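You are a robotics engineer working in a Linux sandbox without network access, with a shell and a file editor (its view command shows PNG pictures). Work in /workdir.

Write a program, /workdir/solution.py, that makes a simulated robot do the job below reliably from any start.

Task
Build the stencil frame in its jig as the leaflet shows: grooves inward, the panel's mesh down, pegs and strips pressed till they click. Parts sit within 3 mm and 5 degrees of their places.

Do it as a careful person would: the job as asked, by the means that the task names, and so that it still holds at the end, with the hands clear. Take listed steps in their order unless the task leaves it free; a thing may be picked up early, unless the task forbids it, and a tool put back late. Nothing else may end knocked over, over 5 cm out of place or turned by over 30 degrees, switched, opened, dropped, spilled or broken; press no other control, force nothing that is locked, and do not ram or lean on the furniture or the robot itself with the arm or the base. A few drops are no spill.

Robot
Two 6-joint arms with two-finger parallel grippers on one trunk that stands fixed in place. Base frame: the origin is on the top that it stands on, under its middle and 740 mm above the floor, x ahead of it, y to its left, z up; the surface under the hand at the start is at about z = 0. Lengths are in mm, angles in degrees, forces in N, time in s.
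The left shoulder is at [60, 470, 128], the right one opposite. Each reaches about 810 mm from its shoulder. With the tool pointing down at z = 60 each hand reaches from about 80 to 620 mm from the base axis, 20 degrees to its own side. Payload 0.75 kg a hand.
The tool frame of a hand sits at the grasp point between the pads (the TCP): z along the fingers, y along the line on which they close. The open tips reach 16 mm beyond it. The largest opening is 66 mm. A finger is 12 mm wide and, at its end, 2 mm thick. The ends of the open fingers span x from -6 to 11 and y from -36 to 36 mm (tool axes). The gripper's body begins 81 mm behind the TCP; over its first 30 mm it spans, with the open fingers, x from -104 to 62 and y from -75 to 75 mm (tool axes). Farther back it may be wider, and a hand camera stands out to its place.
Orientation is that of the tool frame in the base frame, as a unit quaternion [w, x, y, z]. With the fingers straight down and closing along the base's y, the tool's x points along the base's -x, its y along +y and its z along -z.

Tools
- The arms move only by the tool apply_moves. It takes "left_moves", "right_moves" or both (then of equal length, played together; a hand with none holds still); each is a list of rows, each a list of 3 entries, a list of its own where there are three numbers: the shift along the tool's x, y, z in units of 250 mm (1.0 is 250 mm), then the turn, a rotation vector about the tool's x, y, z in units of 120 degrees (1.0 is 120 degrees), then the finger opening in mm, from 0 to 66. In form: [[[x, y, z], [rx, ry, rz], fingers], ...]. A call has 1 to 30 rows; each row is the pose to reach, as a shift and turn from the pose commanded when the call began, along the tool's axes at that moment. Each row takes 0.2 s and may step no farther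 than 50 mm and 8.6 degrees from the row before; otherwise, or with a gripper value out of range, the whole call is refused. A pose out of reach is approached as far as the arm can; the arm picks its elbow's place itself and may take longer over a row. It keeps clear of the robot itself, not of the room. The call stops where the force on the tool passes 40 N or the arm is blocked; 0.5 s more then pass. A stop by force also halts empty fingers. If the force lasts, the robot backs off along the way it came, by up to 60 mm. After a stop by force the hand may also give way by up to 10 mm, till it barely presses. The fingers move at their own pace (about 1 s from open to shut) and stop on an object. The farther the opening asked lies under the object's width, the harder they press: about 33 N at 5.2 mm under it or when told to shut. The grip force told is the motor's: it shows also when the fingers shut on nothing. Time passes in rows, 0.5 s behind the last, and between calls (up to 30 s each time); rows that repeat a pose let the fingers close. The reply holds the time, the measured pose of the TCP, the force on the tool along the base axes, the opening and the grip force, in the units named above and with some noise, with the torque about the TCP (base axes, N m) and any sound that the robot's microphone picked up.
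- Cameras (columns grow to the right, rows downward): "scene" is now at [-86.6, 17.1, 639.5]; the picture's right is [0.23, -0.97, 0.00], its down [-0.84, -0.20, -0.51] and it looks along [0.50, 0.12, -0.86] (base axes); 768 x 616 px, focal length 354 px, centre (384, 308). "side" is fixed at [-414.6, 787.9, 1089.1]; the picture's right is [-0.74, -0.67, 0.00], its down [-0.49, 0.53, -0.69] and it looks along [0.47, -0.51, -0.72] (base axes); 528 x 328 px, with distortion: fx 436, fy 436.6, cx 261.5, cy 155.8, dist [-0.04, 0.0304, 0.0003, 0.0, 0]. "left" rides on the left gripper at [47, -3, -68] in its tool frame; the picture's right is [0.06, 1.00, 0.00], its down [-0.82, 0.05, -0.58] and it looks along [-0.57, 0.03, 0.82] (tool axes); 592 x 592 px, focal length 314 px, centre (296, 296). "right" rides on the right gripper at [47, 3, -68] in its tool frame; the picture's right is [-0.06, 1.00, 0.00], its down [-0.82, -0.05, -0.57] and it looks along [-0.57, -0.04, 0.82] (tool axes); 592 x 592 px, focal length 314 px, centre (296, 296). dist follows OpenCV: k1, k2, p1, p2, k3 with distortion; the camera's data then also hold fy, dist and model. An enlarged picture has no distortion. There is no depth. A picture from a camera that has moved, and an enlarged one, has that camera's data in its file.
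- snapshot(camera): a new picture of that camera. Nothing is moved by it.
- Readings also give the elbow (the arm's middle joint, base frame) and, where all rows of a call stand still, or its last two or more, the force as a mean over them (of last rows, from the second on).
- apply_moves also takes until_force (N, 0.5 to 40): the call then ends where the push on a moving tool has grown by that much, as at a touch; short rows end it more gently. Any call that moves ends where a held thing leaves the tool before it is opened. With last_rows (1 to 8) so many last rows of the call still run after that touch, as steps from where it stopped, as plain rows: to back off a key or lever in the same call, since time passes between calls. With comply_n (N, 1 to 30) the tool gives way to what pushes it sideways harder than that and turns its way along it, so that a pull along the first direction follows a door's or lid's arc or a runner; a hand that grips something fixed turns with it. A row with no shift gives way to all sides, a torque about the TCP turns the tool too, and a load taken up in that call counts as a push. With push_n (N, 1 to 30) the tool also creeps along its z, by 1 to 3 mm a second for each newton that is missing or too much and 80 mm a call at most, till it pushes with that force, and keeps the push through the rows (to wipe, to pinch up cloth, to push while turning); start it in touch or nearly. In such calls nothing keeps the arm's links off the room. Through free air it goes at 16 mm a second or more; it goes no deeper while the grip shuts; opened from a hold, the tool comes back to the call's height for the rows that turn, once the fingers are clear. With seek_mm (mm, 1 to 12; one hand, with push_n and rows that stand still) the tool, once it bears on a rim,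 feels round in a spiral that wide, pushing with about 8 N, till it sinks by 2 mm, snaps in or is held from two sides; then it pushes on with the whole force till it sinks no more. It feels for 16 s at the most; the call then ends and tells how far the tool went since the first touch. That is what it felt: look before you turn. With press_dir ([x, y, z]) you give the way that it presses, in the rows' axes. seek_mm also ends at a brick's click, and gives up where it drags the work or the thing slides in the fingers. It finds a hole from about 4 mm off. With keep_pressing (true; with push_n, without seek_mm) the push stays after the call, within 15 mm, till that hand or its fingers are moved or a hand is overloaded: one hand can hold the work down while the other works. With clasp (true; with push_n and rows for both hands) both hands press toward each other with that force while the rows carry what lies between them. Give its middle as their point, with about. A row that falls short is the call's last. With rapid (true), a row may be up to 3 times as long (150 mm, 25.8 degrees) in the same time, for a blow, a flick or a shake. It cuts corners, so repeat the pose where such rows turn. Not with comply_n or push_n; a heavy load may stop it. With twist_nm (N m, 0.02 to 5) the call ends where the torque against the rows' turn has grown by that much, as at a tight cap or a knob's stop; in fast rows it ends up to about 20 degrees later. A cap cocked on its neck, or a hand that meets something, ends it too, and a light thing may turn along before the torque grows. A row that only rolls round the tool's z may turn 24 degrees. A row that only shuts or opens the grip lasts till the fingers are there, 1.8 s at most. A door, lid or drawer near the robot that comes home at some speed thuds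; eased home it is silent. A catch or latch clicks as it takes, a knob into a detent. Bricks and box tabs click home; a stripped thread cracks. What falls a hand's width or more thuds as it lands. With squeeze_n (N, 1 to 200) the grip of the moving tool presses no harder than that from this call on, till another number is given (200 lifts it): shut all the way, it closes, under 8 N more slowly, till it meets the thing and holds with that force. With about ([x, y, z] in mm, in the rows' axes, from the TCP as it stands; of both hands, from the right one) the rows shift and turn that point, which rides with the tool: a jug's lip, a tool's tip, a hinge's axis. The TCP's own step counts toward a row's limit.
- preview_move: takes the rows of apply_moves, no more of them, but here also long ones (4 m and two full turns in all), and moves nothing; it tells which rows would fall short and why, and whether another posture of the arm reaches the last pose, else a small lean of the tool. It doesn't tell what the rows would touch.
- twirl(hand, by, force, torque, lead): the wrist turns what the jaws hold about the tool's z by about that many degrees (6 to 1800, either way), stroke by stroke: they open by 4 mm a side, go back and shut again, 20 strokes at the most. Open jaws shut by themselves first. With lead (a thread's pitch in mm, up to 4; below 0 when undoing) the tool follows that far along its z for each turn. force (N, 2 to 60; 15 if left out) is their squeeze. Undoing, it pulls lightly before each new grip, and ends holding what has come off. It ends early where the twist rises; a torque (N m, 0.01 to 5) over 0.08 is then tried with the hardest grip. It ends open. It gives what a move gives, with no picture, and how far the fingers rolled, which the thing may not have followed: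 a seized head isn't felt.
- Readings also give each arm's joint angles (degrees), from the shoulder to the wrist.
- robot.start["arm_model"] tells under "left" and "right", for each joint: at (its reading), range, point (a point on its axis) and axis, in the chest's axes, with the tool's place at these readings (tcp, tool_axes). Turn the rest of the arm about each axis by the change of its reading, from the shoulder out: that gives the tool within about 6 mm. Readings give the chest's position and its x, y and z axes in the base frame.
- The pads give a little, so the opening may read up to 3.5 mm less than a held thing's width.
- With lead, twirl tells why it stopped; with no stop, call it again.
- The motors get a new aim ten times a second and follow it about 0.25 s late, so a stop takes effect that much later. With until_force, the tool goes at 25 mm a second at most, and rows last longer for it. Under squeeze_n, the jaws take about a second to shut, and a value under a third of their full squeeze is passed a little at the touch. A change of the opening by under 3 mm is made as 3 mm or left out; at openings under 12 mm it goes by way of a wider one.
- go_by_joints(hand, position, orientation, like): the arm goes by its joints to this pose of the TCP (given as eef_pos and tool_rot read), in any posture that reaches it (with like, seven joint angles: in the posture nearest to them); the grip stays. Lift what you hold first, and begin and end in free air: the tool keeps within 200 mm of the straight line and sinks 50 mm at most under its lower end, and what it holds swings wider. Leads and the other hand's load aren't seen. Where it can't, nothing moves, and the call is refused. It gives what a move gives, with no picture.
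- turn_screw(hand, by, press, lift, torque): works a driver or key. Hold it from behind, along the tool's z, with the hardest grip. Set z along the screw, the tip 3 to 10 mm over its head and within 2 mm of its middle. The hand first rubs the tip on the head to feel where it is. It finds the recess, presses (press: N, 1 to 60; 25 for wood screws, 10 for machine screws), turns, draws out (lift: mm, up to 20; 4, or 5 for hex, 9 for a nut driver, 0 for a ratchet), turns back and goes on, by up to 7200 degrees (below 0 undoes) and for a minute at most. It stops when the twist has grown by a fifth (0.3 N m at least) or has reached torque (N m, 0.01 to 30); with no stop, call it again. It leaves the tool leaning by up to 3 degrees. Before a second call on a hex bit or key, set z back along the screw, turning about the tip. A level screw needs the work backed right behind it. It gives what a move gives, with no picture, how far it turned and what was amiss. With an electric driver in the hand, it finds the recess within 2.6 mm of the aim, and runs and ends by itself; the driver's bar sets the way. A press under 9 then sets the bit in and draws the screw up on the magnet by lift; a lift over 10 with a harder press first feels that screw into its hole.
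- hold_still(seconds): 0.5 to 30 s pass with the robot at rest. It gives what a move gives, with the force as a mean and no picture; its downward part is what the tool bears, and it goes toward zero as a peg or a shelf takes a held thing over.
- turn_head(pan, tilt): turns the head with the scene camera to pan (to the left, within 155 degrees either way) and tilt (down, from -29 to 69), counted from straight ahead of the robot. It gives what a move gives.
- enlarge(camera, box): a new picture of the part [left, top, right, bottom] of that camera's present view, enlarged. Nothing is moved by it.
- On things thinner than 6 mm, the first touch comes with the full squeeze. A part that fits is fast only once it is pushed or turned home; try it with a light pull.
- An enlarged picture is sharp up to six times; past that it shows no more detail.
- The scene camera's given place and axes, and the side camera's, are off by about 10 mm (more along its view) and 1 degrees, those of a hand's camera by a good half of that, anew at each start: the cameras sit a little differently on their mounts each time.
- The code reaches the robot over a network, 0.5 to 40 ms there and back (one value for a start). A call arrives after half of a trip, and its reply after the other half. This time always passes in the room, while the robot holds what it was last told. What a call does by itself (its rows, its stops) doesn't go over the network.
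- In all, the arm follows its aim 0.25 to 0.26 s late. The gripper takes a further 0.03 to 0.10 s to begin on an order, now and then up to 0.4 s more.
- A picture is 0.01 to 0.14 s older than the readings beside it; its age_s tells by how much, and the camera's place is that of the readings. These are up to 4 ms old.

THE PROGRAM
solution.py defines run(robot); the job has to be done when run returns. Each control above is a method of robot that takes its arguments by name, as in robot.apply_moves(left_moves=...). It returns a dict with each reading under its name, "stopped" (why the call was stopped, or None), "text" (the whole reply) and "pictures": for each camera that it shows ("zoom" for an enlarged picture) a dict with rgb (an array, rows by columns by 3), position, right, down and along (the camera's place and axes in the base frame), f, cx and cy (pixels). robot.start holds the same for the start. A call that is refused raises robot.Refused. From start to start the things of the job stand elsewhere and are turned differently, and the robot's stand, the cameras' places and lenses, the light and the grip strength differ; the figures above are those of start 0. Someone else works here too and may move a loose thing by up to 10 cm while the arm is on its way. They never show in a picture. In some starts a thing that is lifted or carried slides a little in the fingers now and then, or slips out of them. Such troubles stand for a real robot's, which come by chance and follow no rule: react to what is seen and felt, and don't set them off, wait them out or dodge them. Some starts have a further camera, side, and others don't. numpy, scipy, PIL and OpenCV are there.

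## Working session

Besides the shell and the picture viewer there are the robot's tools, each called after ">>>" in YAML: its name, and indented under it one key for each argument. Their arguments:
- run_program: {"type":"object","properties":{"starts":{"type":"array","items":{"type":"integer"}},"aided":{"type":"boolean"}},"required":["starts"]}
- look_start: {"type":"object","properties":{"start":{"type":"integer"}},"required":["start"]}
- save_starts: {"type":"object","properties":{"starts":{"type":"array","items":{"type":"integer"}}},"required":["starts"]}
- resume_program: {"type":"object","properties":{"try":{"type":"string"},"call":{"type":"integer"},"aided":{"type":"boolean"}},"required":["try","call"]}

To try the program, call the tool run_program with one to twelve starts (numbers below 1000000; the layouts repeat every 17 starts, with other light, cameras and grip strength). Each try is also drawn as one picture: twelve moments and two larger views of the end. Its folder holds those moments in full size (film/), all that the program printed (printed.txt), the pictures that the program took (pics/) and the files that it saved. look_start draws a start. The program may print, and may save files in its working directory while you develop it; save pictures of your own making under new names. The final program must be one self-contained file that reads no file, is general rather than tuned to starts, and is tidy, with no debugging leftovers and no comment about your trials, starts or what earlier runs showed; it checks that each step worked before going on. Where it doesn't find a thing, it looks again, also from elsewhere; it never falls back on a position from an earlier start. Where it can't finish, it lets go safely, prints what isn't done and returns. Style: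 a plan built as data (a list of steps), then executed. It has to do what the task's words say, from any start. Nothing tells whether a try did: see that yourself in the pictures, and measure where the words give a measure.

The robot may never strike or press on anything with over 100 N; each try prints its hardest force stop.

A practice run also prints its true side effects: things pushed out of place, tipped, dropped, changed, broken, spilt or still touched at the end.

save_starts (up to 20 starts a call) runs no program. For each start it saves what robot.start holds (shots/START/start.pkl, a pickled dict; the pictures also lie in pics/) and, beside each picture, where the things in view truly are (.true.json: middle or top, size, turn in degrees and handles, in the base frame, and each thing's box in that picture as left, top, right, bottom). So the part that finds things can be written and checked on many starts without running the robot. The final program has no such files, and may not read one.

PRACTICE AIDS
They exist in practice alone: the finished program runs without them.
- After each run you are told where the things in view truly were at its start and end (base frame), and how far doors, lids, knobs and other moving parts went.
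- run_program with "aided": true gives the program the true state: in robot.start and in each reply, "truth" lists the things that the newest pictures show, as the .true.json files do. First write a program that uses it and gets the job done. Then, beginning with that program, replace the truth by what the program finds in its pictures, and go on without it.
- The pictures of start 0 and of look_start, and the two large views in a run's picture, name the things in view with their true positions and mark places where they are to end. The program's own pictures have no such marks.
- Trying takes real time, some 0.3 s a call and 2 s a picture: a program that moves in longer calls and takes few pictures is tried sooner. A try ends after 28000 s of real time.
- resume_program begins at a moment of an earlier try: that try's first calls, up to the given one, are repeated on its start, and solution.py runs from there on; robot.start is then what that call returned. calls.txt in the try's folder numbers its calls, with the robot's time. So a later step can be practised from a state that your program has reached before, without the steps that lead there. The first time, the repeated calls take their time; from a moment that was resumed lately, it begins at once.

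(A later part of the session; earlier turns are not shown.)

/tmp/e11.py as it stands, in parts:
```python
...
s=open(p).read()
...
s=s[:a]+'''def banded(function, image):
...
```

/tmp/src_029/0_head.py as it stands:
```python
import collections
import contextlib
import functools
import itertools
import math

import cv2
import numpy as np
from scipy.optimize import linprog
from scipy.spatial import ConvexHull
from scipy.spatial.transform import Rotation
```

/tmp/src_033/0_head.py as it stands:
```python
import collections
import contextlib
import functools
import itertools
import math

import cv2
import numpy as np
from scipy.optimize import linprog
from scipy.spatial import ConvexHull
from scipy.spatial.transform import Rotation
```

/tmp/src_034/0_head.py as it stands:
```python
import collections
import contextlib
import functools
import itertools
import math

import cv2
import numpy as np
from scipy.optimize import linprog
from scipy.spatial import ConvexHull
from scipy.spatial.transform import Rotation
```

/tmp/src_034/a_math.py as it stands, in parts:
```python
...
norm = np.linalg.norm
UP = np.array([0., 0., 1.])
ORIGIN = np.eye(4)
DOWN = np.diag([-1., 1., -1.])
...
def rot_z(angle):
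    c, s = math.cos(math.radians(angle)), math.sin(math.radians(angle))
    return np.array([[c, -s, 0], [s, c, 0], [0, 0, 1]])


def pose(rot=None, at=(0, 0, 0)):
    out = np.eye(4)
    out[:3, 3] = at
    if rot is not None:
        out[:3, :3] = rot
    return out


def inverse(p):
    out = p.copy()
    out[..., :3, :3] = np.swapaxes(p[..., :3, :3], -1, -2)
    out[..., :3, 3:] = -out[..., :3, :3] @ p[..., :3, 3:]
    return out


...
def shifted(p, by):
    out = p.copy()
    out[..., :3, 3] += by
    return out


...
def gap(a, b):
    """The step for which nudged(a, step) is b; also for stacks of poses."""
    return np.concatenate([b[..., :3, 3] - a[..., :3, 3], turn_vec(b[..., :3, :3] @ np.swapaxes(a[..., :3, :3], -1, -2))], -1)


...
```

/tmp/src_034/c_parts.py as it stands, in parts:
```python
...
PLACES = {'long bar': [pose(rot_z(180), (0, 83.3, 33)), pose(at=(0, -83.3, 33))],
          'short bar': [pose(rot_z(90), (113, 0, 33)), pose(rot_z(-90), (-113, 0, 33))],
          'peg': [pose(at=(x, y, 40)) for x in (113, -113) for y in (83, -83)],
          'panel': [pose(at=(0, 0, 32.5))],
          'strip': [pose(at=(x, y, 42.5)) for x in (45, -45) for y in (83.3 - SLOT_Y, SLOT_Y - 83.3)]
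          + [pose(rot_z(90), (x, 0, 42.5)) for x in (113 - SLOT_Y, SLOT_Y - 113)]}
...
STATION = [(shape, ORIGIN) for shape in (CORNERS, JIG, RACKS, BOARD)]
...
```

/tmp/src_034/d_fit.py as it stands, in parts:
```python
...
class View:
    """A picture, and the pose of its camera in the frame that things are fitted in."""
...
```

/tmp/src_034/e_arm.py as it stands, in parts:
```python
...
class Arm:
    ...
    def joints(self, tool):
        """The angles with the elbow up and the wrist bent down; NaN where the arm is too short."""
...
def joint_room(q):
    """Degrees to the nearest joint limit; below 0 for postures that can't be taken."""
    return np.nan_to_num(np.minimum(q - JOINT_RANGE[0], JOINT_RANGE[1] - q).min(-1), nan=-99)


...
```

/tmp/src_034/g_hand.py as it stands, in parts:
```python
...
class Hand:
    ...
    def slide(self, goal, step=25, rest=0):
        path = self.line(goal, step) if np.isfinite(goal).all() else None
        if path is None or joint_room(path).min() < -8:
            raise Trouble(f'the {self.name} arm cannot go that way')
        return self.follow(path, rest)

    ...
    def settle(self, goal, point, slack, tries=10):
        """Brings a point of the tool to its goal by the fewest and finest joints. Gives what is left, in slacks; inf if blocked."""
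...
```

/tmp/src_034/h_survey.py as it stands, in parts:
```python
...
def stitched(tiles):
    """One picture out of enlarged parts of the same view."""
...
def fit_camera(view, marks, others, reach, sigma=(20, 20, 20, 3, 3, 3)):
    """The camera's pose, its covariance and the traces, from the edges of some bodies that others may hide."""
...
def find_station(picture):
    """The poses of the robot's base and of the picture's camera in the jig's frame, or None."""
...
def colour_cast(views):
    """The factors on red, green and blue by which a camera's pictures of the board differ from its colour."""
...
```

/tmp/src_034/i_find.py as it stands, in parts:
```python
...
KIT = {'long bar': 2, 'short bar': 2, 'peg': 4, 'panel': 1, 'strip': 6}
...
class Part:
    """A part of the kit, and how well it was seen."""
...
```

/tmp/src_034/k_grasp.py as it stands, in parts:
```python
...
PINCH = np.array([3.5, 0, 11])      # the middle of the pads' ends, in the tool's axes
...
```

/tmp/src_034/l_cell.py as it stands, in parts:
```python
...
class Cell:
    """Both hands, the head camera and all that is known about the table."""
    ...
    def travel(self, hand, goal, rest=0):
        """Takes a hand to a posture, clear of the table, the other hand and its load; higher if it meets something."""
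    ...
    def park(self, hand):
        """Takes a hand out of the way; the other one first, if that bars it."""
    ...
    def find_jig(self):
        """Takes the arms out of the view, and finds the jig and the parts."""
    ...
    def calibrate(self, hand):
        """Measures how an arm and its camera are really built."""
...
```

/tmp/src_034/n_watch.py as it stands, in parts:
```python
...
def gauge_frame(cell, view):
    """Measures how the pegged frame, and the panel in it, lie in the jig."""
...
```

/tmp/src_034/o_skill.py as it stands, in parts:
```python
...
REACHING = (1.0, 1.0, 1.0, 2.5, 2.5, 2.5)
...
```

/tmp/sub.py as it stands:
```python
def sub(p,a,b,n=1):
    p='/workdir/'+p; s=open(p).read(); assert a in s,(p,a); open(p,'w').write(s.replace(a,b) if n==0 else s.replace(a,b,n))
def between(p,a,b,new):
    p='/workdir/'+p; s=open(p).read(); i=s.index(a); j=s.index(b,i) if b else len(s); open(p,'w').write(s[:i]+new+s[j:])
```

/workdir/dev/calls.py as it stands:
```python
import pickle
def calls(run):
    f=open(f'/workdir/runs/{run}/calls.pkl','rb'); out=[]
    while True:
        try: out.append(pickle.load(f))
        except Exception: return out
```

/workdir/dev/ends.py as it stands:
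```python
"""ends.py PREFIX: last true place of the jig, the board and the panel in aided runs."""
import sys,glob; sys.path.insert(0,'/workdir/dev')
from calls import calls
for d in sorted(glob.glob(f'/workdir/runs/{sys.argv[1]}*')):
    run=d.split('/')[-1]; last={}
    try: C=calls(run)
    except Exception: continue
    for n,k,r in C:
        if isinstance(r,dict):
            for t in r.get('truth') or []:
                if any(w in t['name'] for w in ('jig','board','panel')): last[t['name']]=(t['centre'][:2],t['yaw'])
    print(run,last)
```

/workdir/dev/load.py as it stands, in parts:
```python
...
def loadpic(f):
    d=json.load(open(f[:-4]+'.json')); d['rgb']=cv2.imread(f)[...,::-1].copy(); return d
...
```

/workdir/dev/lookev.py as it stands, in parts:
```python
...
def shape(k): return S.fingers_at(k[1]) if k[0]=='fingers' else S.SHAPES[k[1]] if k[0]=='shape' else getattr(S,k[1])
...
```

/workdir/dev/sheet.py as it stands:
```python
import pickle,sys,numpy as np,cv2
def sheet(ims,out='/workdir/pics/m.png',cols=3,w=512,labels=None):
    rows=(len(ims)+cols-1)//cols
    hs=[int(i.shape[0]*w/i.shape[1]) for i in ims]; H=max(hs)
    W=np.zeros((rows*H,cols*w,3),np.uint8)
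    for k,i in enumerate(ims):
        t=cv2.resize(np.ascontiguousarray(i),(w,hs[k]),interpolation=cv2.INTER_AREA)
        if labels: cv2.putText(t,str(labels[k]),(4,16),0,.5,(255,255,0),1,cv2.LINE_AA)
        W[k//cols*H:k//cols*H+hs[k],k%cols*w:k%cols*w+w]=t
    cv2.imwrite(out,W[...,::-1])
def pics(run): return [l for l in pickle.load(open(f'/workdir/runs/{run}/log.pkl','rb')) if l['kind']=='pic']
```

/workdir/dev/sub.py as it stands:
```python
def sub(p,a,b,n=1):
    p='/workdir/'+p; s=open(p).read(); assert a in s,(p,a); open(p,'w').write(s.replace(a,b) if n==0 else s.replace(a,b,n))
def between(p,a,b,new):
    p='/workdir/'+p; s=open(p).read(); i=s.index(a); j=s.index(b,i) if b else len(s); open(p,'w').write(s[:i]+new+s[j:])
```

```bash
cd /workdir && cat src/h_survey.py src/d_fit.py; cat dev/load.py; ls runs/035_start170/pics | head -24; ls runs/035_start170/pics | tail -14
```

```text
# ---------------------------------------------------------------- finding the station

def stitched(tiles):
    """One picture out of enlarged parts of the same view."""
    f = tiles[0]['f']
    starts = [-np.array([t['cx'], t['cy']]) * f / t['f'] for t in tiles]
    low = np.floor(np.min(starts, 0))
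    size = np.ceil(np.max([s + np.array(t['rgb'].shape[1::-1]) * f / t['f'] for s, t in zip(starts, tiles)], 0) - low)
    rgb = np.zeros((int(size[1]), int(size[0]), 3), np.uint8)
    for start, tile in zip(starts, tiles):
        scale = f / tile['f']
        shift = start - low + (scale - 1) / 2
        warp = np.array([[scale, 0, shift[0]], [0, scale, shift[1]]])
        cv2.warpAffine(tile['rgb'], warp, rgb.shape[1::-1], rgb, cv2.INTER_LINEAR, cv2.BORDER_TRANSPARENT)
    axes = {key: np.mean([t[key] for t in tiles], 0) for key in ('position', 'right', 'down', 'along')}
    return dict(axes, rgb=rgb, f=f, cx=-low[0], cy=-low[1])


def blobs(mask, least):
    """The pixels, as columns and rows, of each patch of a mask that has at least so many."""
    count, labels, stats, _ = cv2.connectedComponentsWithStats(mask.astype(np.uint8))
    for i in range(1, count):
        x, y, w, h, area = stats[i]
        if area >= least:
            yield np.argwhere(labels[y:y + h, x:x + w] == i)[:, ::-1] + (x, y)


def fit_camera(view, marks, others, reach, sigma=(20, 20, 20, 3, 3, 3)):
    """The camera's pose, its covariance and the traces, from the edges of some bodies that others may hide."""
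    def layout(x):
        eye = inverse(nudged(view.camera, x))
        around = [(shape, eye @ at, 1.5) for shape, at in others if shape is not BOARD] + view.hiding
        seen = [(shape, eye @ at, 0.5) for shape, at in marks]
        return [(view, *mark[:2], around + [m for m in seen if m is not mark and m[0] is not BOARD]) for mark in seen]
    x, covariance, traces = solve(layout, sigma, reach)
    return nudged(view.camera, x), covariance, traces


def slid(view, marks, others):
    """How some bodies have slid over the table since a fixed camera was placed among them, as far as that can be seen."""
    fixed, fits = view.camera, []
    for x, y, yaw in itertools.product((0, 25, -25), (0, 25, -25), (0, 7, -7)):
        view.camera = pose(rot_z(yaw), (x, y, 0)) @ fixed
        for reach in (14, 3):
            view.camera, _, traces = fit_camera(view, marks, others, reach, (30, 30, 0.01, 0.01, 0.01, 4))
        fits.append((support(traces, 1.0), fixed @ inverse(view.camera)))
        if fits[-1][0] > 0.6:
            break
    view.camera, (score, move) = fixed, max(fits, key=lambda fit: fit[0])
    say('    slid', len(fits), score, gap(ORIGIN, move)[[0, 1, 5]])
    return move if score > 0.3 and norm(carry(move, JIG.box) - JIG.box, axis=1).max() > 0.8 else ORIGIN


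def aimed(view):
    """The view's camera, moved so that the jig's corners fall on the yellow in its picture."""
    tops = CORNERS.skin(6)[CORNERS.skin(6)[:, 2] > 31]
    yellow = cv2.GaussianBlur(np.maximum(view.evidence('yellow'), 0), (0, 0), 3)
    yellow = cv2.copyMakeBorder(yellow, 1, 1, 1, 1, cv2.BORDER_CONSTANT)
    shifts, tried = np.array(list(itertools.product(range(-75, 76, 3), repeat=2))), []
    for roll, ahead in itertools.product(range(-9, 10, 2), (-24, -8, 8, 24)):
        camera = view.camera @ pose(rot_z(roll), (0, 0, ahead))
        pixels = view.project(carry(inverse(camera), tops))
        column, row = np.moveaxis(np.clip(pixels + shifts[:, None] + 1, 0, view.size + 1).astype(int), -1, 0)
        scores = yellow[row, column].sum(1) * (1 - (roll / 50) ** 2 - (ahead / 150) ** 2)
        right, down = np.degrees(shifts[scores.argmax()] / view.f)
        tried.append((scores.max(), camera @ pose(turn((down, -right, 0)))))
    return max(tried, key=lambda t: t[0])[1]


def find_station(picture):
    """The poses of the robot's base and of the picture's camera in the jig's frame, or None."""
    view = View(picture)
    patches = [view.on_level(p, 30) for p in blobs(view.evidence('yellow') > 0, (view.f / 70) ** 2)]
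    spots = np.array([p.mean(0) for p in patches if 30 < np.ptp(p, axis=0).max() < 90]).reshape(-1, 3)
    wanted = np.array([(x * 128, y * 101, 30) for x in (1, -1) for y in (1, -1)])
    guesses = []
    for a, b in itertools.permutations(spots, 2):
        if abs(norm(a - b) - 2 * math.hypot(128, 101)) < 25:
            yaw = math.degrees(math.atan2(*(a - b)[1::-1]) - math.atan2(101, 128))
            jig = pose(rot_z(yaw), (a + b) / 2 * (1, 1, 0))
            if norm(carry(jig, wanted)[:, None] - spots, axis=2).min(1).max() < 20:
                view.camera = inverse(jig) @ view.told
                camera, _, traces = fit_camera(view, STATION, [], 10)
                guesses.append((support(traces, 1.0), camera))
    score, camera = max(guesses, key=lambda g: g[0], default=(0, None))
    if score < 0.3:
        return None
    heading = turn_vec(camera[:3, :3] @ view.told[:3, :3].T)[2]
    aim = view.told[:3, 3] + view.told[:3, 2] * 300
    return pose(rot_z(heading), (camera[:3, 3] + camera[:3, 2] * 300 - rot_z(heading) @ aim) * (1, 1, 0)), camera


def colour_cast(views):
    """The factors on red, green and blue by which a camera's pictures of the board differ from its colour."""
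    spots = np.array([(x, y, BOARD_TOP) for x in range(-430, 431, 10) for y in range(-155, 156, 10) if max(abs(x) - 30, abs(y)) > 135])
    seen = []
    for view in views:
        pixels = view.pixels(spots)
        column, row = pixels[((pixels > 0) & (pixels < view.size - 1)).all(1)].astype(int).T
        seen.append(view.rgb[row, column] + 1.0)
    seen = np.vstack(seen)
    ratios = seen / seen[:, 1:2] / BOARD_COLOUR
    ratios = ratios[(np.abs(ratios - 1) < 0.2).all(1) & (seen[:, 1] > 45)]
    cast = np.median(ratios, axis=0) if len(ratios) else np.ones(3)
    close = (np.abs(ratios - cast) < 0.05).all(1)
    return ratios[close].mean(0) if close.any() else cast
# ---------------------------------------------------------------- fitting models to pictures

BOARD_COLOUR = (0.92, 1, 0.905)     # red, green and blue, in a light in which the pegs are grey


class View:
    """A picture, and the pose of its camera in the frame that things are fitted in."""

    def __init__(self, picture, camera=None, hiding=(), tint=(1, 1, 1)):
        self.rgb, self.hiding, self.maps = picture['rgb'], list(hiding), {}
        self.f, self.centre = picture['f'], np.array([picture['cx'], picture['cy']]) - 0.5
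        self.size = np.array(self.rgb.shape[1::-1])
        axes = np.c_[picture['right'], picture['down'], picture['along']]
        self.told = pose(Rotation.from_matrix(axes).as_matrix(), picture['position'])
        self.camera = self.told if camera is None else camera
        self.posture = None     # of the arm that carries the camera
        self.image = cv2.GaussianBlur(self.rgb / np.float32(tint), (0, 0), 0.8)

    @property
    def scale(self):
        """About how many pixels a millimetre on the table takes."""
        return self.f * max(-self.camera[2, 2], 0.5) / max(self.camera[2, 3] - 15, 50)

    def evidence(self, colour):
        """For each pixel, 1 where it surely shows a material, -1 where it surely doesn't."""
        if colour not in self.maps:
            self.maps[colour] = self.peg_evidence() if colour == 'black' else 2 * banded(functools.partial(likeness, colour), self.image) - 1
        return self.maps[colour]

    def peg_evidence(self):
        """Pegs show by their grey; on the jig, which has their hue, by their sharp edges."""
        grey = greyness(self.image, self.scale)
        on_jig = cv2.dilate(np.uint8(outline_mask(self, JIG.solids, ORIGIN, 0, self.size)), disc(7)) > 0
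        floor = on_jig & (cv2.erode(cv2.morphologyEx(grey, cv2.MORPH_CLOSE, disc(3)), disc(9)) > 0.5)
        level = cv2.GaussianBlur(np.log(self.image.mean(2) + 5), (0, 0), 0.7)
        slope = cv2.magnitude(cv2.Sobel(level, -1, 1, 0), cv2.Sobel(level, -1, 0, 1)) / 8 * floor
        edges = ramp(slope, 0.012, 0.03 + 2 * np.median(slope[floor]) if floor.any() else 1)
        enclosed = cv2.erode(cv2.morphologyEx(np.float32(edges), cv2.MORPH_CLOSE, disc(12 * self.scale)), disc(3))
        enclosed = cv2.morphologyEx(enclosed, cv2.MORPH_OPEN, disc(5 * self.scale))
        return np.where(on_jig, np.minimum(grey, 2 * enclosed - 1), grey)

    def project(self, local):
        """Pixels of points that are given in the camera's axes."""
        return local[..., :2] / np.maximum(local[..., 2:], 1.0) * self.f + self.centre

    def pixels(self, points):
        return self.project(carry(inverse(self.camera), points))

    def on_level(self, pixels, z):
        """The points at height z that pixels show."""
        flat = (np.asarray(pixels) - self.centre) / self.f
        rays = flat @ self.camera[:3, :2].T + self.camera[:3, 2]
        return self.camera[:3, 3] + rays * (z - self.camera[2, 3]) / np.minimum(rays[..., 2:], -1e-3)

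    def sample(self, pixels):
        pixels = pixels.astype(np.float32)
        return cv2.remap(self.image, pixels[..., 0], pixels[..., 1], cv2.INTER_LINEAR, borderMode=cv2.BORDER_REPLICATE)


def outline_mask(view, solids, at, low, size):
    """The pixels that some solids cover in a window of a view."""
    mask = np.zeros(size[::-1], np.uint8)
    seen = inverse(view.camera) @ at
    for solid in solids:
        local = carry(seen, solid.corners)
        if local[:, 2].max() > 5:
            pixels = np.clip(view.project(local) - low, -8000, 8000)
            cv2.fillConvexPoly(mask, cv2.convexHull((pixels * 8).round().astype(np.int32)), 1, shift=3)
    return mask > 0


def disc(width):
    side = max(int(width) | 1, 3)
    return cv2.getStructuringElement(cv2.MORPH_ELLIPSE, (side, side))


def ramp(value, low, high):
    return np.clip((value - low) / (high - low), 0, 1)


def likeness(colour, rgb):
    """How well pixels match a material, from 0 to 1."""
    r, g, b = np.moveaxis(rgb, -1, 0) + 6.0
    if colour == 'blue':
        return ramp(b / r, 1.15, 1.6) * ramp(b / g, 1.02, 1.25)
    if colour == 'yellow':
        return ramp(g / b, 1.7, 2.4) * ramp(g / r, 0.68, 0.76)
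    if colour == 'wood':
        return np.maximum(ramp(r / b, 1.08, 1.25) * ramp(r / g, 1.0, 1.06) * ramp(g / b, 0.95, 1.05), ramp(r, 225, 245))
    if colour == 'pink':
        return ramp(r / g, 1.5, 1.8) * ramp(b / g, 0.95, 1.15)
    if colour in ('black', 'dark'):
        return ramp(g, 200, 150) * ramp(np.hypot(r / g - 1, b / g - 1) - 0.13 * ramp(g, 85, 55), 0.32, 0.2)
    return np.ones_like(r)


def banded(function, image):
    """A function of each pixel, worked out band by band to save memory."""
    return np.concatenate([function(band) for band in np.array_split(image, 12)], -2)


def greyness(image, scale):
    """Evidence of the pegs' grey. Their sides mirror what they lie on, so a dark board colour tells nothing."""
    def hues(rgb):
        r, g, b = cv2.split(rgb + 2)
        u, v = r / g, b / g
        return g, cv2.magnitude(u - 1, v - 1), cv2.magnitude(u - BOARD_COLOUR[0], v - BOARD_COLOUR[2])

    def for_and_against(rgb):
        g, tinge, off_board = hues(rgb)
        lit = ramp(g / level, 0.5, 0.72)
        return (ramp(off_board, 0.055, 0.09) * ramp(tinge, 0.22, 0.15) * ramp(g, 170, 130),
                np.max([ramp(tinge + 0.16 * lit, 0.38, 0.46), ramp(off_board, 0.07, 0.04) * lit, ramp(g, 150, 190)], 0))

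    image = cv2.GaussianBlur(image, (0, 0), 1.0)
    green, _, unlike = hues(image[::4, ::4])
    board = green[(unlike < 0.03) & (green > 45)]
    level = float(np.median(board)) if len(board) > 300 else 95.0
    grey, other = banded(for_and_against, image)
    return cv2.morphologyEx(grey, cv2.MORPH_OPEN, disc(min(2.5 * scale, 7))) - other


class Trace:
    """The edges that a shape should show in a view, and the picture's edges near each of them."""

    def __init__(self, view, shape, seen, others, from_above=False, reach=1.5, most=220):
        self.view = view
        edges, eye = shape.edges, inverse(seen)[:3, 3]
        tangent, air, fill, bevel, side = edges[:, 3:6], edges[:, 6:9], edges[:, 9], edges[:, 10], edges[:, 11]
        sight = eye - edges[:, :3]
        across = np.cross(tangent, unit(sight))
        foreshort = norm(across, axis=1)
        across = unit(across)
        toward = np.cross(across, tangent)
        facing = (toward * air).sum(1)
        across *= np.where(side != 0, side, np.where((across * air).sum(1) < 0, -1, 1))[:, None]
        contour = np.abs(facing) < fill
        lean = np.clip(bevel / np.maximum(norm(sight, axis=1) * foreshort, 1e-6), 0, 0.9)[:, None]
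        crest = np.where(contour[:, None], across * np.sqrt(1 - lean ** 2) + toward * lean, air)
        point = edges[:, :3] + bevel[:, None] * crest
        local = carry(seen, point)
        pixel = view.project(local)
        ok = (contour | ((facing > fill) & (bevel * view.f < 4 * local[:, 2]))) & (foreshort > 0.3) & (local[:, 2] > 15)
        if from_above:      # edges that the sight grazes tell more of the camera's height than of where they lie
            ok &= np.abs(across[:, 2]) < 0.87
        index = np.flatnonzero(ok & ((pixel > 4) & (pixel < view.size - 5)).all(1))
        each = max(len(index) / (2 * most), 1)
        index = index[np.linspace(0, len(index) - 1, min(len(index), 2 * most)).astype(int)]
        index = index[~shape.hides(point[index], eye, -0.3 - 0.2 * min(bevel.max(), 1.5))]
        for other, other_seen, margin in others:
            back = inverse(other_seen)
            there = carry(back, local[index])
            ray = unit(there - back[:3, 3])
            if len(index) and norm(np.cross(ray, other.centre - back[:3, 3]), axis=1).min() < other.radius + margin:
                index = index[~other.hides(there, back[:3, 3], margin)]
        self.expected = len(index) * each
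        index = index[np.linspace(0, len(index) - 1, min(len(index), most)).astype(int)]
        self.index, self.point, self.contour = index, point[index], contour[index]
        self.count, self.trust = len(index), np.where(contour | (bevel == 0), 1, 0.3)[index]
        if self.count:
            pixel = pixel[index]
            along = unit(view.project(carry(seen, self.point + 0.1 * tangent[index])) - pixel)
            normal = np.c_[along[:, 1], -along[:, 0]]
            outward = view.project(carry(seen, self.point + 0.1 * across[index])) - pixel
            self.normal = normal * np.sign((normal * outward).sum(1))[:, None]
            self.pixel, self.scale = pixel, view.f / norm(local[index], axis=1)
            self._search(shape.colour, along, reach)

    def _search(self, colour, along, reach):
        """Up to three edges of the picture across each sample, with their merits."""
        span = max(reach * np.median(self.scale), 3.5)
        pitch = max(1.0, span / 22)
        half = int(span / pitch) + 4
        steps = np.arange(-half, half + 1) * pitch
        grid = self.pixel[:, None] + self.normal[:, None] * steps[:, None]
        line = sum(self.view.sample(grid + along[:, None] * s) for s in (-2, 0, 2)) / 3
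        slope = norm(line[:, 2:] - line[:, :-2], axis=2)
        like = likeness(colour, line)
        before, here, after = slope[:, 1:-3], slope[:, 2:-2], slope[:, 3:-1]
        inner, outer = np.maximum(like[:, :-6], like[:, 1:-5]), np.minimum(like[:, 6:], like[:, 5:-1])
        contrast = here / (line[:, 3:-3].mean(2) + 25)
        merit = contrast ** 2 / (contrast ** 2 + 0.06 ** 2) * (0.7 + 0.3 * ramp(contrast, 0, 0.5))
        merit *= 0.03 + np.where(self.contour[:, None], inner, np.maximum(inner, outer))
        if colour in ('blue', 'yellow'):
            merit *= np.where(self.contour[:, None], 1 - 0.6 * outer, 1)
        merit *= (here >= before) & (here > after)
        best = np.argsort(-merit, axis=1)[:, :3]
        rows = np.arange(self.count)[:, None]
        fine = 0.5 * (before - after) / np.minimum(before - 2 * here + after, -1e-6)
        self.offset = steps[3:-3][best] + np.clip(fine[rows, best], -0.5, 0.5) * pitch
        self.merit = merit[rows, best]

    def moved(self, seen):
        """How far, in pixels, each sample moves across its edge if the shape is seen so."""
        return ((self.view.project(carry(seen, self.point)) - self.pixel) * self.normal).sum(1)

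    def match(self, moved, spread):
        """Residual, weight and support of each sample for a tolerance in mm."""
        sigma = np.maximum(spread * self.scale, 0.6)[:, None]
        miss = self.offset - moved[:, None]
        belief = self.merit * np.exp(-0.5 * (miss / sigma) ** 2)
        total = belief.sum(1)
        return (belief * miss).sum(1) / (total + 1e-9), self.trust * total / (total + 0.15) / sigma[:, 0] ** 2, belief.max(1)


def solve(layout, sigma, reach, finest=0.2, start=None, prior=None):
    """Finds the parameters for which the edges of some shapes lie on those of the pictures.

    layout(x) lists (view, shape, pose of the shape in the camera, others that may hide it);
    sigma is how far each parameter is expected from 0; prior(x) gives further residuals.
    Returns the parameters, their covariance and each entry's share of edges found.
    """
    sigma = np.asarray(sigma, float)
    x = np.zeros(len(sigma)) if start is None else np.array(start, float)
    probes = np.diag(np.minimum(sigma, 0.05))
    spread, normal = max(reach / 2, finest), np.diag(sigma ** -2.0)
    while True:
        traces = [Trace(*entry, reach=2.5 * spread) for entry in layout(x)]
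        live = [i for i, t in enumerate(traces) if t.count]
        if not live:
            return x, np.diag(sigma ** 2), traces
        tried = [layout(x + d) for d in probes]
        slopes = [np.array([traces[i].moved(t[i][2]) for t in tried]).T / probes.diagonal() for i in live]
        if prior is not None:
            rest = prior(x)
            bend = np.array([prior(x + d) - rest for d in probes]).T / probes.diagonal()
        step = np.zeros(len(x))
        for _ in range(5):
            normal, pull = np.diag(sigma ** -2.0), -(x + step) / sigma ** 2
            if prior is not None:
                normal, pull = normal + bend.T @ bend, pull - bend.T @ (rest + bend @ step)
            for i, slope in zip(live, slopes):
                miss, weight, _ = traces[i].match(slope @ step, spread)
                weight = weight * max(0.5, min(spread, 4.0))
                normal, pull = normal + slope.T @ (slope * weight[:, None]), pull + slope.T @ (weight * miss)
            step += np.linalg.solve(normal, pull)
        x = x + step
        if spread <= finest:
            break
        spread = max(spread * 0.6, finest)
    traces = [Trace(*entry) for entry in layout(x)]
    return x, np.linalg.inv(normal), traces


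def support(traces, spread=0.4):
    """The share of the expected edges that the pictures show."""
    found = [t.match(np.zeros(t.count), spread)[2] for t in traces if t.count]
    return float(np.concatenate(found).mean()) if found else 0.0
import glob,pickle,sys,time,json,os
_G=globals()
for _f in sorted(glob.glob('/workdir/src/*.py')): exec(compile(open(_f).read(),_f,'exec'),_G)
from sheet import sheet,pics
np.set_printoptions(precision=2,suppress=True,linewidth=170)
def draw(traces,k=1,gamma=.7,spread=.3):
    v=traces[0].view; im=(255*(v.rgb/255.)**gamma).astype(np.uint8)
    im=cv2.resize(im,None,fx=k,fy=k,interpolation=cv2.INTER_CUBIC)
    for t in traces:
        if not t.count or t.view is not v: continue
        s=t.match(np.zeros(t.count),spread)[2]
        for p,q in zip(t.pixel,s): cv2.circle(im,tuple((((p+.5)*k-.5)*16).round().astype(int).tolist()),20,(0,255,0) if q>.3 else (255,0,0),-1,cv2.LINE_AA,4)
    return im
def loadpic(f):
    d=json.load(open(f[:-4]+'.json')); d['rgb']=cv2.imread(f)[...,::-1].copy(); return d
def scene_tiles(s):
    return [loadpic(f) for f in sorted(glob.glob(f'/workdir/runs/0{"09" if s<12 else "10"}_start{s}/pics/*_zoom.png'))]
def truth(s):
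    T={}
    for f in glob.glob(f'/workdir/shots/{s}/pics/*.true.json'):
        for t in json.load(open(f))['things']: T[t['name'],tuple(t['centre'])]=t
    return list(T.values())
Y0={s:80 for s in range(17)}; Y0.update({3:30,4:30,5:180,13:180,6:-120,15:-120,16:-120,14:-20})
KIND={'long frame bar':'long bar','short frame bar':'short bar','stencil panel':'panel','corner peg':'peg','locking strip':'strip'}
def true_base(s): return inverse(pose(rot_z(-90),[370,Y0[s%17],0]))
000_left.json
000_left.png
000_right.json
000_right.png
000_scene.json
000_scene.png
000_side.json
000_side.png
005_scene.json
005_scene.png
006_zoom.json
006_zoom.png
007_zoom.json
007_zoom.png
008_zoom.json
008_zoom.png
009_zoom.json
009_zoom.png
010_zoom.json
010_zoom.png
011_zoom.json
011_zoom.png
014_left.json
014_left.png
800_zoom.json
800_zoom.png
816_zoom.json
816_zoom.png
817_zoom.json
817_zoom.png
818_zoom.json
818_zoom.png
819_zoom.json
819_zoom.png
820_zoom.json
820_zoom.png
821_zoom.json
821_zoom.png
```

```bash
cd /workdir && cat > dev/judge.py <<'EOF'
"""judge.py PREFIX: from the first and last head pictures of a try: how far jig and board slid, and how the frame lies in the jig."""
import sys; sys.path.insert(0,'/workdir/dev')
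from load import *
import load
load.say=lambda *a:None; load.show=lambda *a:''
class C:
    def __init__(s):
        s.parts=[]
        for k in KIT:
            for i,p in enumerate(PLACES[k]):
                q=Part(k,p); q.place=i; s.parts.append(q)
    def seated(s): return s.parts
for d in sorted(sum([glob.glob(f'/workdir/runs/{p}*') for p in sys.argv[1:]],[])):
    fs=sorted(glob.glob(d+'/pics/*_zoom.png'),key=lambda f:int(os.path.basename(f).split('_')[0]))
    a,b=stitched([loadpic(f) for f in fs[:6]]),stitched([loadpic(f) for f in fs[-6:]])
    base,cam=find_station(a); tint=colour_cast([View(a,cam)])
    head=fit_camera(View(a,cam,tint=tint),STATION,[],1.5)[0]
    c=C(); out=[]
    for pic,others in ((a,[]),(b,[p.body for p in c.parts])):
        r=[]
        for marks,rest in ((STATION[:2],STATION[2:]),(STATION[2:],STATION[:2])):
            v=View(pic,head,tint=tint)
            for reach in (10,3,1.5): v.camera,_,tr=fit_camera(v,marks,rest+others,reach,(30,30,.01,.01,.01,4))
            r.append(head@inverse(v.camera))
        out.append(r)
    jig=out[1][0]@inverse(out[0][0]); board=out[1][1]@inverse(out[0][1])
    gauge_frame(c,View(b,inverse(jig)@head,tint=tint))
    offs=np.array([(p.pose-PLACES[p.kind][p.place])[:2,3] for p in c.parts])
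    absolute=np.array([(jig@p.pose-PLACES[p.kind][p.place])[:2,3] for p in c.parts])
    print(d.split('/')[-1],'jig',gap(ORIGIN,jig)[[0,1,5]],'board',gap(ORIGIN,board)[[0,1,5]],'in jig mean',offs.mean(0),'worst %.1f'%norm(offs,axis=1).max(),'| on the table worst %.1f'%norm(absolute,axis=1).max())
EOF
export OMP_NUM_THREADS=1; python3 dev/judge.py 035 034
```

```text
Traceback (most recent call last):
  File "/workdir/dev/judge.py", line 16, in <module>
    base,cam=find_station(a); tint=colour_cast([View(a,cam)])
    ^^^^^^^^
TypeError: cannot unpack non-iterable NoneType object
```

```bash
cd /workdir && for s in 153 146; do ls runs/034_start$s/pics | grep png | head -14 | tr '\n' ' '; echo; done; python3 - <<'EOF'
import sys; sys.path.insert(0,'/workdir/dev')
from sub import sub
sub('dev/judge.py',"    a,b=stitched([loadpic(f) for f in fs[:6]]),stitched([loadpic(f) for f in fs[-6:]])","    ns=[int(os.path.basename(f).split('_')[0]) for f in fs]; k=next(i for i in range(1,30) if ns[i]!=ns[0]+i)\n    a,b=stitched([loadpic(f) for f in fs[:k]]),stitched([loadpic(f) for f in fs[-k:]])")
EOF
export OMP_NUM_THREADS=1; python3 dev/judge.py 035 034
```

```text
000_left.png 000_right.png 000_scene.png 000_side.png 005_scene.png 006_zoom.png 007_zoom.png 008_zoom.png 009_zoom.png 010_zoom.png 011_zoom.png 012_zoom.png 013_zoom.png 016_left.png 
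000_left.png 000_right.png 000_scene.png 000_side.png 005_scene.png 006_zoom.png 007_zoom.png 008_zoom.png 009_zoom.png 010_zoom.png 011_zoom.png 012_zoom.png 013_zoom.png 016_left.png 
034_start146 jig [-0.04 -0.42 -0.02] board [-0.04 -0.13  0.02] in jig mean [-0.22  0.05] worst 1.3 | on the table worst 1.5
034_start153 jig [-0.1  -0.28  0.01] board [-0.02 -0.1   0.01] in jig mean [-0.47 -1.01] worst 1.5 | on the table worst 1.8
034_start156 jig [-0.04 -0.06 -0.01] board [-0.01 -0.02 -0.  ] in jig mean [0.11 0.77] worst 1.7 | on the table worst 1.6
034_start157 jig [ 0.04 -0.23 -0.04] board [-0.01 -0.09 -0.  ] in jig mean [-0.03 -0.63] worst 1.5 | on the table worst 1.7
034_start159 jig [ 0.   -0.14 -0.  ] board [-0.04 -0.02  0.01] in jig mean [0.61 0.39] worst 1.0 | on the table worst 0.9
034_start160 jig [-0.06 -0.18  0.02] board [ 0.    0.06 -0.01] in jig mean [0.2  0.48] worst 1.5 | on the table worst 1.4
034_start161 jig [-0.06 -0.21  0.01] board [-0.01  0.05 -0.02] in jig mean [-0.06 -0.28] worst 1.4 | on the table worst 1.6
034_start162 jig [-0.05 -0.1   0.01] board [ 0.02 -0.09  0.02] in jig mean [-0.32  0.79] worst 1.5 | on the table worst 1.4
035_start163 jig [-0.01 -0.75 -0.01] board [-0.04 -0.13  0.01] in jig mean [ 0.18 -0.53] worst 1.3 | on the table worst 2.1
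035_start164 jig [-0.04 -0.64 -0.01] board [-0.03 -0.06  0.01] in jig mean [-0.19  0.01] worst 0.6 | on the table worst 1.2
035_start165 jig [-0.37 -0.71 -0.02] board [-0.05 -0.12  0.01] in jig mean [ 0.51 -0.84] worst 1.2 | on the table worst 1.8
035_start166 jig [0.03 0.04 0.03] board [ 0.04 -0.12  0.02] in jig mean [-0.29  0.2 ] worst 1.2 | on the table worst 1.3
035_start167 jig [ 0.05 -0.12  0.  ] board [ 0.   -0.08  0.01] in jig mean [-0.06  0.46] worst 1.0 | on the table worst 1.1
035_start168 jig [-0.08 -0.18 -0.02] board [-0.08 -0.08 -0.  ] in jig mean [-0.47  0.24] worst 1.0 | on the table worst 1.2
035_start169 jig [-0.01 -0.16  0.  ] board [-0.01 -0.07  0.01] in jig mean [ 0.4  -0.14] worst 1.1 | on the table worst 1.2
035_start170 jig [-0.38 -1.25 -0.13] board [-0.35 -1.01 -0.13] in jig mean [ 0.89 -0.9 ] worst 1.5 | on the table worst 2.4
```

```bash
cd /workdir && ls runs | awk -F_ '{print $1}' | uniq -c | tr '\n' ' '; export OMP_NUM_THREADS=1; timeout 550 python3 dev/ends.py 02 | grep -v "{}" | cut -c1-200; timeout 200 python3 dev/ends.py 03 | grep -v "{}" | grep -v "'frame jig': (\[370.0, -\?[0-9]*0.0\]" | cut -c1-200
```

```text
      1 002       1 004       4 005       1 006       1 007       4 008      12 009       5 010       1 011       1 012       1 013       1 014       1 015       3 016       3 017       6 018      12 019       1 020      12 021      12 022      12 023      12 024       1 025       1 026       1 027       1 028       8 029      12 030       1 031       1 032       8 033       8 034       8 035 023_start102 {'stencil panel': ([501.0, 436.0], -39.0), 'frame jig': ([370.0, 80.0], -90.0), 'frame parts board': ([370.0, 80.0], -90.0)}
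023_start103 {'stencil panel': ([368.0, 78.0], 90.0), 'frame jig': ([370.0, 80.0], -90.0), 'frame parts board': ([370.0, 80.0], -90.0)}
023_start104 {'stencil panel': ([370.0, 80.0], 91.0), 'frame jig': ([370.0, 80.0], -90.0), 'frame parts board': ([370.0, 80.0], -90.0)}
023_start105 {'stencil panel': ([476.0, 333.0], -3.0), 'frame parts board': ([370.0, 30.0], -90.0), 'frame jig': ([370.0, 30.0], -90.0)}
023_start106 {'stencil panel': ([368.0, 29.0], -90.0), 'frame jig': ([370.0, 30.0], -90.0), 'frame parts board': ([370.0, 30.0], -90.0)}
023_start107 {'stencil panel': ([492.0, 511.0], 161.0), 'frame jig': ([370.0, 180.0], -90.0), 'frame parts board': ([370.0, 180.0], -90.0)}
023_start108 {'stencil panel': ([503.0, 212.0], -90.0), 'frame jig': ([370.0, -120.0], -90.0), 'frame parts board': ([370.0, -120.0], -90.0)}
023_start109 {'stencil panel': ([371.0, 80.0], 90.0), 'frame jig': ([370.0, 80.0], -90.0), 'frame parts board': ([370.0, 80.0], -90.0)}
023_start110 {'stencil panel': ([371.0, 79.0], -90.0), 'frame jig': ([370.0, 80.0], -90.0), 'frame parts board': ([370.0, 80.0], -90.0)}
023_start111 {'stencil panel': ([369.0, 79.0], -90.0), 'frame jig': ([370.0, 80.0], -90.0), 'frame parts board': ([370.0, 80.0], -90.0)}
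023_start116 {'stencil panel': ([460.0, 367.0], 111.0), 'frame parts board': ([370.0, -20.0], -90.0), 'frame jig': ([370.0, -20.0], -90.0)}
023_start117 {'stencil panel': ([345.0, 145.0], 176.0), 'frame jig': ([370.0, -120.0], -90.0), 'frame parts board': ([370.0, -120.0], -90.0)}
024_start119 {'stencil panel': ([501.0, 436.0], -39.0), 'frame jig': ([370.0, 80.0], -90.0), 'frame parts board': ([370.0, 80.0], -90.0)}
024_start120 {'stencil panel': ([518.0, 430.0], 80.0), 'frame jig': ([370.0, 81.0], -90.0), 'frame parts board': ([370.0, 80.0], -90.0)}
024_start121 {'stencil panel': ([369.0, 79.0], -90.0), 'frame jig': ([370.0, 80.0], -90.0), 'frame parts board': ([370.0, 80.0], -90.0)}
024_start122 {'stencil panel': ([371.0, 29.0], 90.0), 'frame parts board': ([370.0, 29.0], -90.0), 'frame jig': ([371.0, 28.0], -90.0)}
024_start124 {'stencil panel': ([492.0, 511.0], 161.0), 'frame jig': ([370.0, 180.0], -90.0), 'frame parts board': ([370.0, 180.0], -90.0)}
024_start125 {'stencil panel': ([371.0, -122.0], -90.0), 'frame parts board': ([370.0, -120.0], -90.0), 'frame jig': ([370.0, -120.0], -90.0)}
024_start126 {'stencil panel': ([370.0, 80.0], 90.0), 'frame jig': ([370.0, 80.0], -90.0), 'frame parts board': ([370.0, 80.0], -90.0)}
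024_start127 {'stencil panel': ([370.0, 81.0], -90.0), 'frame jig': ([370.0, 80.0], -90.0), 'frame parts board': ([370.0, 80.0], -90.0)}
024_start131 {'stencil panel': ([370.0, 80.0], 90.0), 'frame jig': ([370.0, 80.0], -90.0), 'frame parts board': ([370.0, 80.0], -90.0)}
024_start132 {'stencil panel': ([370.0, 180.0], 90.0), 'frame jig': ([370.0, 180.0], -90.0), 'frame parts board': ([370.0, 180.0], -90.0)}
024_start133 {'stencil panel': ([460.0, 367.0], 111.0), 'frame jig': ([370.0, -20.0], -90.0), 'frame parts board': ([370.0, -20.0], -90.0)}
024_start134 {'stencil panel': ([486.0, 229.0], 47.0), 'frame parts board': ([370.0, -120.0], -90.0), 'frame jig': ([370.0, -120.0], -90.0)}
025_start134 {'stencil panel': ([487.0, 228.0], 47.0), 'frame jig': ([370.0, -121.0], -90.0), 'frame parts board': ([370.0, -121.0], -90.0)}
026_start134 {'stencil panel': ([487.0, 229.0], 47.0)}
027_start134 {'stencil panel': ([487.0, 229.0], 47.0), 'frame jig': ([370.0, -120.0], -90.0), 'frame parts board': ([370.0, -120.0], -90.0)}
028_start134 {'stencil panel': ([487.0, 229.0], 47.0), 'frame jig': ([370.0, -120.0], -90.0), 'frame parts board': ([370.0, -120.0], -90.0)}
029_start119 {'stencil panel': ([370.0, 80.0], 90.0), 'frame jig': ([370.0, 80.0], -90.0), 'frame parts board': ([370.0, 80.0], -90.0)}
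029_start120 {'stencil panel': ([371.0, 81.0], 90.0), 'frame jig': ([370.0, 80.0], -90.0), 'frame parts board': ([370.0, 80.0], -90.0)}
029_start122 {'stencil panel': ([370.0, 30.0], 90.0), 'frame parts board': ([370.0, 30.0], -90.0), 'frame jig': ([370.0, 30.0], -90.0)}
029_start132 {'stencil panel': ([371.0, 179.0], 90.0), 'frame jig': ([370.0, 180.0], -90.0), 'frame parts board': ([370.0, 180.0], -90.0)}
029_start140 {'stencil panel': ([368.0, 30.0], -90.0), 'frame jig': ([370.0, 30.0], -90.0), 'frame parts board': ([370.0, 30.0], -90.0)}
029_start141 {'stencil panel': ([369.0, 179.0], 90.0), 'frame jig': ([370.0, 180.0], -90.0), 'frame parts board': ([370.0, 180.0], -90.0)}
029_start142 {'stencil panel': ([370.0, -121.0], -90.0), 'frame jig': ([370.0, -120.0], -90.0), 'frame parts board': ([370.0, -120.0], -90.0)}
029_start143 {'stencil panel': ([370.0, 80.0], 90.0), 'frame jig': ([370.0, 80.0], -90.0), 'frame parts board': ([370.0, 80.0], -90.0)}
033_start156 {'stencil panel': ([354.0, 298.0], 168.0), 'frame jig': ([371.0, 29.0], -90.0), 'frame parts board': ([370.0, 30.0], -90.0)}
```

```bash
cd /workdir && grep -H " slid " runs/*/out.txt | awk -F'[][]' '{split($2,a," "); if (a[1]^2+a[2]^2>4) print}' | awk -F: '!s[$1]++' | head -20; cat dev/t_slid.py | head -30
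```

```text
import sys; sys.path.insert(0,'/workdir/dev')
import load; from load import *
from calls import calls
G=load._G; G['say']=lambda *a:print(*a)
for run in sys.argv[1:]:
    C=calls(run); files=[f for f in sorted(glob.glob(f'/workdir/runs/{run}/pics/*_zoom.png'),key=lambda f:int(os.path.basename(f).split('_')[0]))]
    groups=[];k=0;last=-5
    for i,(nm,kw,rep) in enumerate(C):
        if nm=='enlarge' and not isinstance(rep,str):
            if kw['camera']=='scene':
                if i!=last+1: groups.append([])
                groups[-1].append(files[k]); last=i
            k+=1
    print(run,len(groups))
    p=stitched([loadpic(f) for f in groups[0]]); base,cam=find_station(p); tint=colour_cast([View(p,cam)]); cam=fit_camera(View(p,cam,tint=tint),STATION,[],1.5)[0]
    for g in groups[:1]+groups[1:][-3:]:
        v=View(stitched([loadpic(f) for f in g]),cam,tint=tint); t=time.time()
        a=slid(v,STATION[:2],STATION[2:]); b=slid(v,STATION[2:],STATION[:2]); print('  ->',gap(ORIGIN,a)[[0,1,5]],gap(ORIGIN,b)[[0,1,5]],round(time.time()-t,1))
```

```bash
cd /workdir && cat > /tmp/scan.py <<'EOF'
import glob,cv2,numpy as np
for d in sorted(glob.glob('/workdir/runs/0[123]*')):
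    fs=sorted(glob.glob(d+'/film/*.png'))
    sc=sorted(glob.glob(d+'/pics/00[1-9]_scene.png'))
    if len(fs)<12 or not sc: continue
    def yel(f):
        im=cv2.imread(f).astype(float)+6; b,g,r=cv2.split(im)
        m=((g/b>2.1)&(g/r>.72)).astype(np.uint8)
        n,l,s,c=cv2.connectedComponentsWithStats(m)
        return c[1:][s[1:,4]>40]*768/im.shape[1]
    a,b=yel(sc[-1]),yel(fs[-1])
    if len(a) and len(b):
        dist=np.linalg.norm(b[:,None]-a,axis=2).min(1)
        if np.median(dist)>3: print(d,dist.round(1))
EOF
python3 /tmp/scan.py
```

```text
/workdir/runs/029_start119 [16.5 15.9]
/workdir/runs/029_start120 [10.5  9.2]
/workdir/runs/029_start122 [64.6 62.8  3.1  6.5]
/workdir/runs/029_start132 [15.6 17.2]
/workdir/runs/029_start140 [14.1 12.7]
/workdir/runs/029_start141 [65.4 12.4  9.3]
/workdir/runs/029_start142 [65.5  7.6 10.4]
/workdir/runs/029_start143 [61.3 65.3  8.9  2.6]
/workdir/runs/030_start145 [66.  62.3  8.9  3.5]
/workdir/runs/030_start147 [13.4 13.6]
/workdir/runs/030_start148 [65.9 61.9  7.1  5.7]
/workdir/runs/030_start149 [14.6 12.2]
/workdir/runs/030_start150 [16.8 15.3]
/workdir/runs/030_start151 [17.  18.3]
/workdir/runs/030_start152 [63.4 67.8  2.8  9.6]
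/workdir/runs/030_start154 [12.6 11.9]
/workdir/runs/030_start155 [15.5 14.6]
/workdir/runs/033_start133 [64.8  8.   7.1]
/workdir/runs/033_start144 [10.4 13. ]
/workdir/runs/033_start146 [61.9  8.9  1.1]
/workdir/runs/033_start153 [61.7  2.2  8. ]
/workdir/runs/033_start156 [10.6 10.8]
/workdir/runs/033_start157 [64.4  8.1  6.6]
/workdir/runs/033_start158 [15.3 12.6]
/workdir/runs/033_start159 [13.4 15.6]
/workdir/runs/034_start146 [65.6 60.7  1.1  8.7]
/workdir/runs/034_start153 [63.4 67.   2.2  8.1]
/workdir/runs/034_start156 [ 9.8 10.5]
/workdir/runs/034_start157 [67.  65.1  8.4  7.1]
/workdir/runs/034_start159 [14.  16.2]
/workdir/runs/034_start160 [61.4  7.1  3.8]
/workdir/runs/034_start161 [62.   6.5  7.3]
/workdir/runs/034_start162 [16.  15.1]
/workdir/runs/035_start163 [64.5  9.6  8.6]
/workdir/runs/035_start164 [64.5  7.1  3.6]
/workdir/runs/035_start165 [12.3 10.8]
/workdir/runs/035_start166 [68.7 62.5 10.3  1.2]
/workdir/runs/035_start167 [63.   8.7  8.7]
/workdir/runs/035_start168 [16.5 14.6]
/workdir/runs/035_start169 [63.6  5.9  9.2]
/workdir/runs/035_start170 [11.1 11.2]
```

```bash
cd /workdir && cat dev/build.py; cat > exp/nudge.py <<'EOF'
def run(robot):
    cell = Cell(robot); cell.find_jig()
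    for h in cell.hands: cell.calibrate(h)
    hand = cell.hands[1]; hand.asked = 0.0
    tool = pose(rot_z(90) @ DOWN, (168, 0, 31))
    if not np.isfinite(hand.arm.joints(tool)).all() or joint_room(hand.arm.joints(tool)) < 0: tool = pose(rot_z(180) @ DOWN, (168, 0, 31))
    cell.travel(hand, hand.arm.joints(shifted(tool, 50 * UP)))
    hand.slide(tool, 10); hand.settle(tool, PINCH, REACHING, 4)
    hand.slide(shifted(tool, (-50, 0, 0)), 5)
    hand.slide(shifted(hand.tool, 70 * UP), 10)
    cell.park(hand)
EOF
python3 dev/build.py exp/nudge.py exp/log.py
```

```text
import glob,sys
extra=sys.argv[1:]
head=open('/workdir/src/0_head.py').read()
body=[open(f).read().strip('\n') for f in sorted(glob.glob('/workdir/src/*.py'))[1:]]
txt=head.strip('\n')+'\n\n\n'+'\n\n\n'.join(body)+'\n'
for e in extra: txt+='\n\n'+open(e).read()
open('/workdir/solution.py','w').write(txt); print(len(txt.splitlines()),'lines')
2907 lines
```

>>> run_program:
  starts: [170]
  aided: true

```text
start 170: the program ran to its end; ended at 138 s after 80 calls; force stops 0; side effects: none; picture: runs/036_start170/film.png
truly, at the start (base frame, mm): long frame bar middle [233.0, 467.0, 19.0], turned 97.0 degrees; short frame bar middle [448.0, -215.0, 19.0], turned -90.0 degrees; long frame bar middle [299.0, 380.0, 19.0], turned -90.0 degrees; short frame bar middle [510.0, -215.0, 19.0], turned -90.0 degrees; stencil panel middle [501.0, 436.0, 19.0], turned -39.0 degrees; corner peg middle [153.0, -102.0, 9.0], turned 139.0 degrees; corner peg middle [142.0, -178.0, 9.0], turned -147.0 degrees; corner peg middle [243.0, -349.0, 18.0], turned 122.0 degrees; corner peg middle [295.0, -289.0, 25.0], turned -106.0 degrees; locking strip middle [295.0, -155.0, 21.0], turned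 -90.0 degrees; locking strip middle [348.0, -357.0, 18.0], turned 144.0 degrees; locking strip middle [342.0, -155.0, 21.0], turned -90.0 degrees; locking strip middle [593.0, -218.0, 9.0], turned -170.0 degrees; locking strip middle [166.0, -326.0, 9.0], turned 2.0 degrees; locking strip middle [389.0, -275.0, 21.0], turned -90.0 degrees; frame jig middle [370.0, 80.0, 21.0], turned -90.0 degrees
truly, at the end (base frame, mm): long frame bar middle [233.0, 467.0, 19.0], turned 97.0 degrees; short frame bar middle [448.0, -215.0, 19.0], turned -90.0 degrees; long frame bar middle [299.0, 380.0, 19.0], turned -90.0 degrees; short frame bar middle [510.0, -215.0, 19.0], turned -90.0 degrees; stencil panel middle [501.0, 436.0, 19.0], turned -39.0 degrees; corner peg middle [153.0, -102.0, 9.0], turned 139.0 degrees; corner peg middle [142.0, -178.0, 9.0], turned -147.0 degrees; corner peg middle [243.0, -349.0, 18.0], turned 122.0 degrees; corner peg middle [295.0, -289.0, 25.0], turned -105.0 degrees; locking strip middle [295.0, -155.0, 21.0], turned -90.0 degrees; locking strip middle [348.0, -357.0, 18.0], turned 144.0 degrees; locking strip middle [342.0, -155.0, 21.0], turned -90.0 degrees; locking strip middle [593.0, -218.0, 9.0], turned -170.0 degrees; locking strip middle [166.0, -326.0, 9.0], turned 2.0 degrees; locking strip middle [389.0, -275.0, 21.0], turned -90.0 degrees
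```

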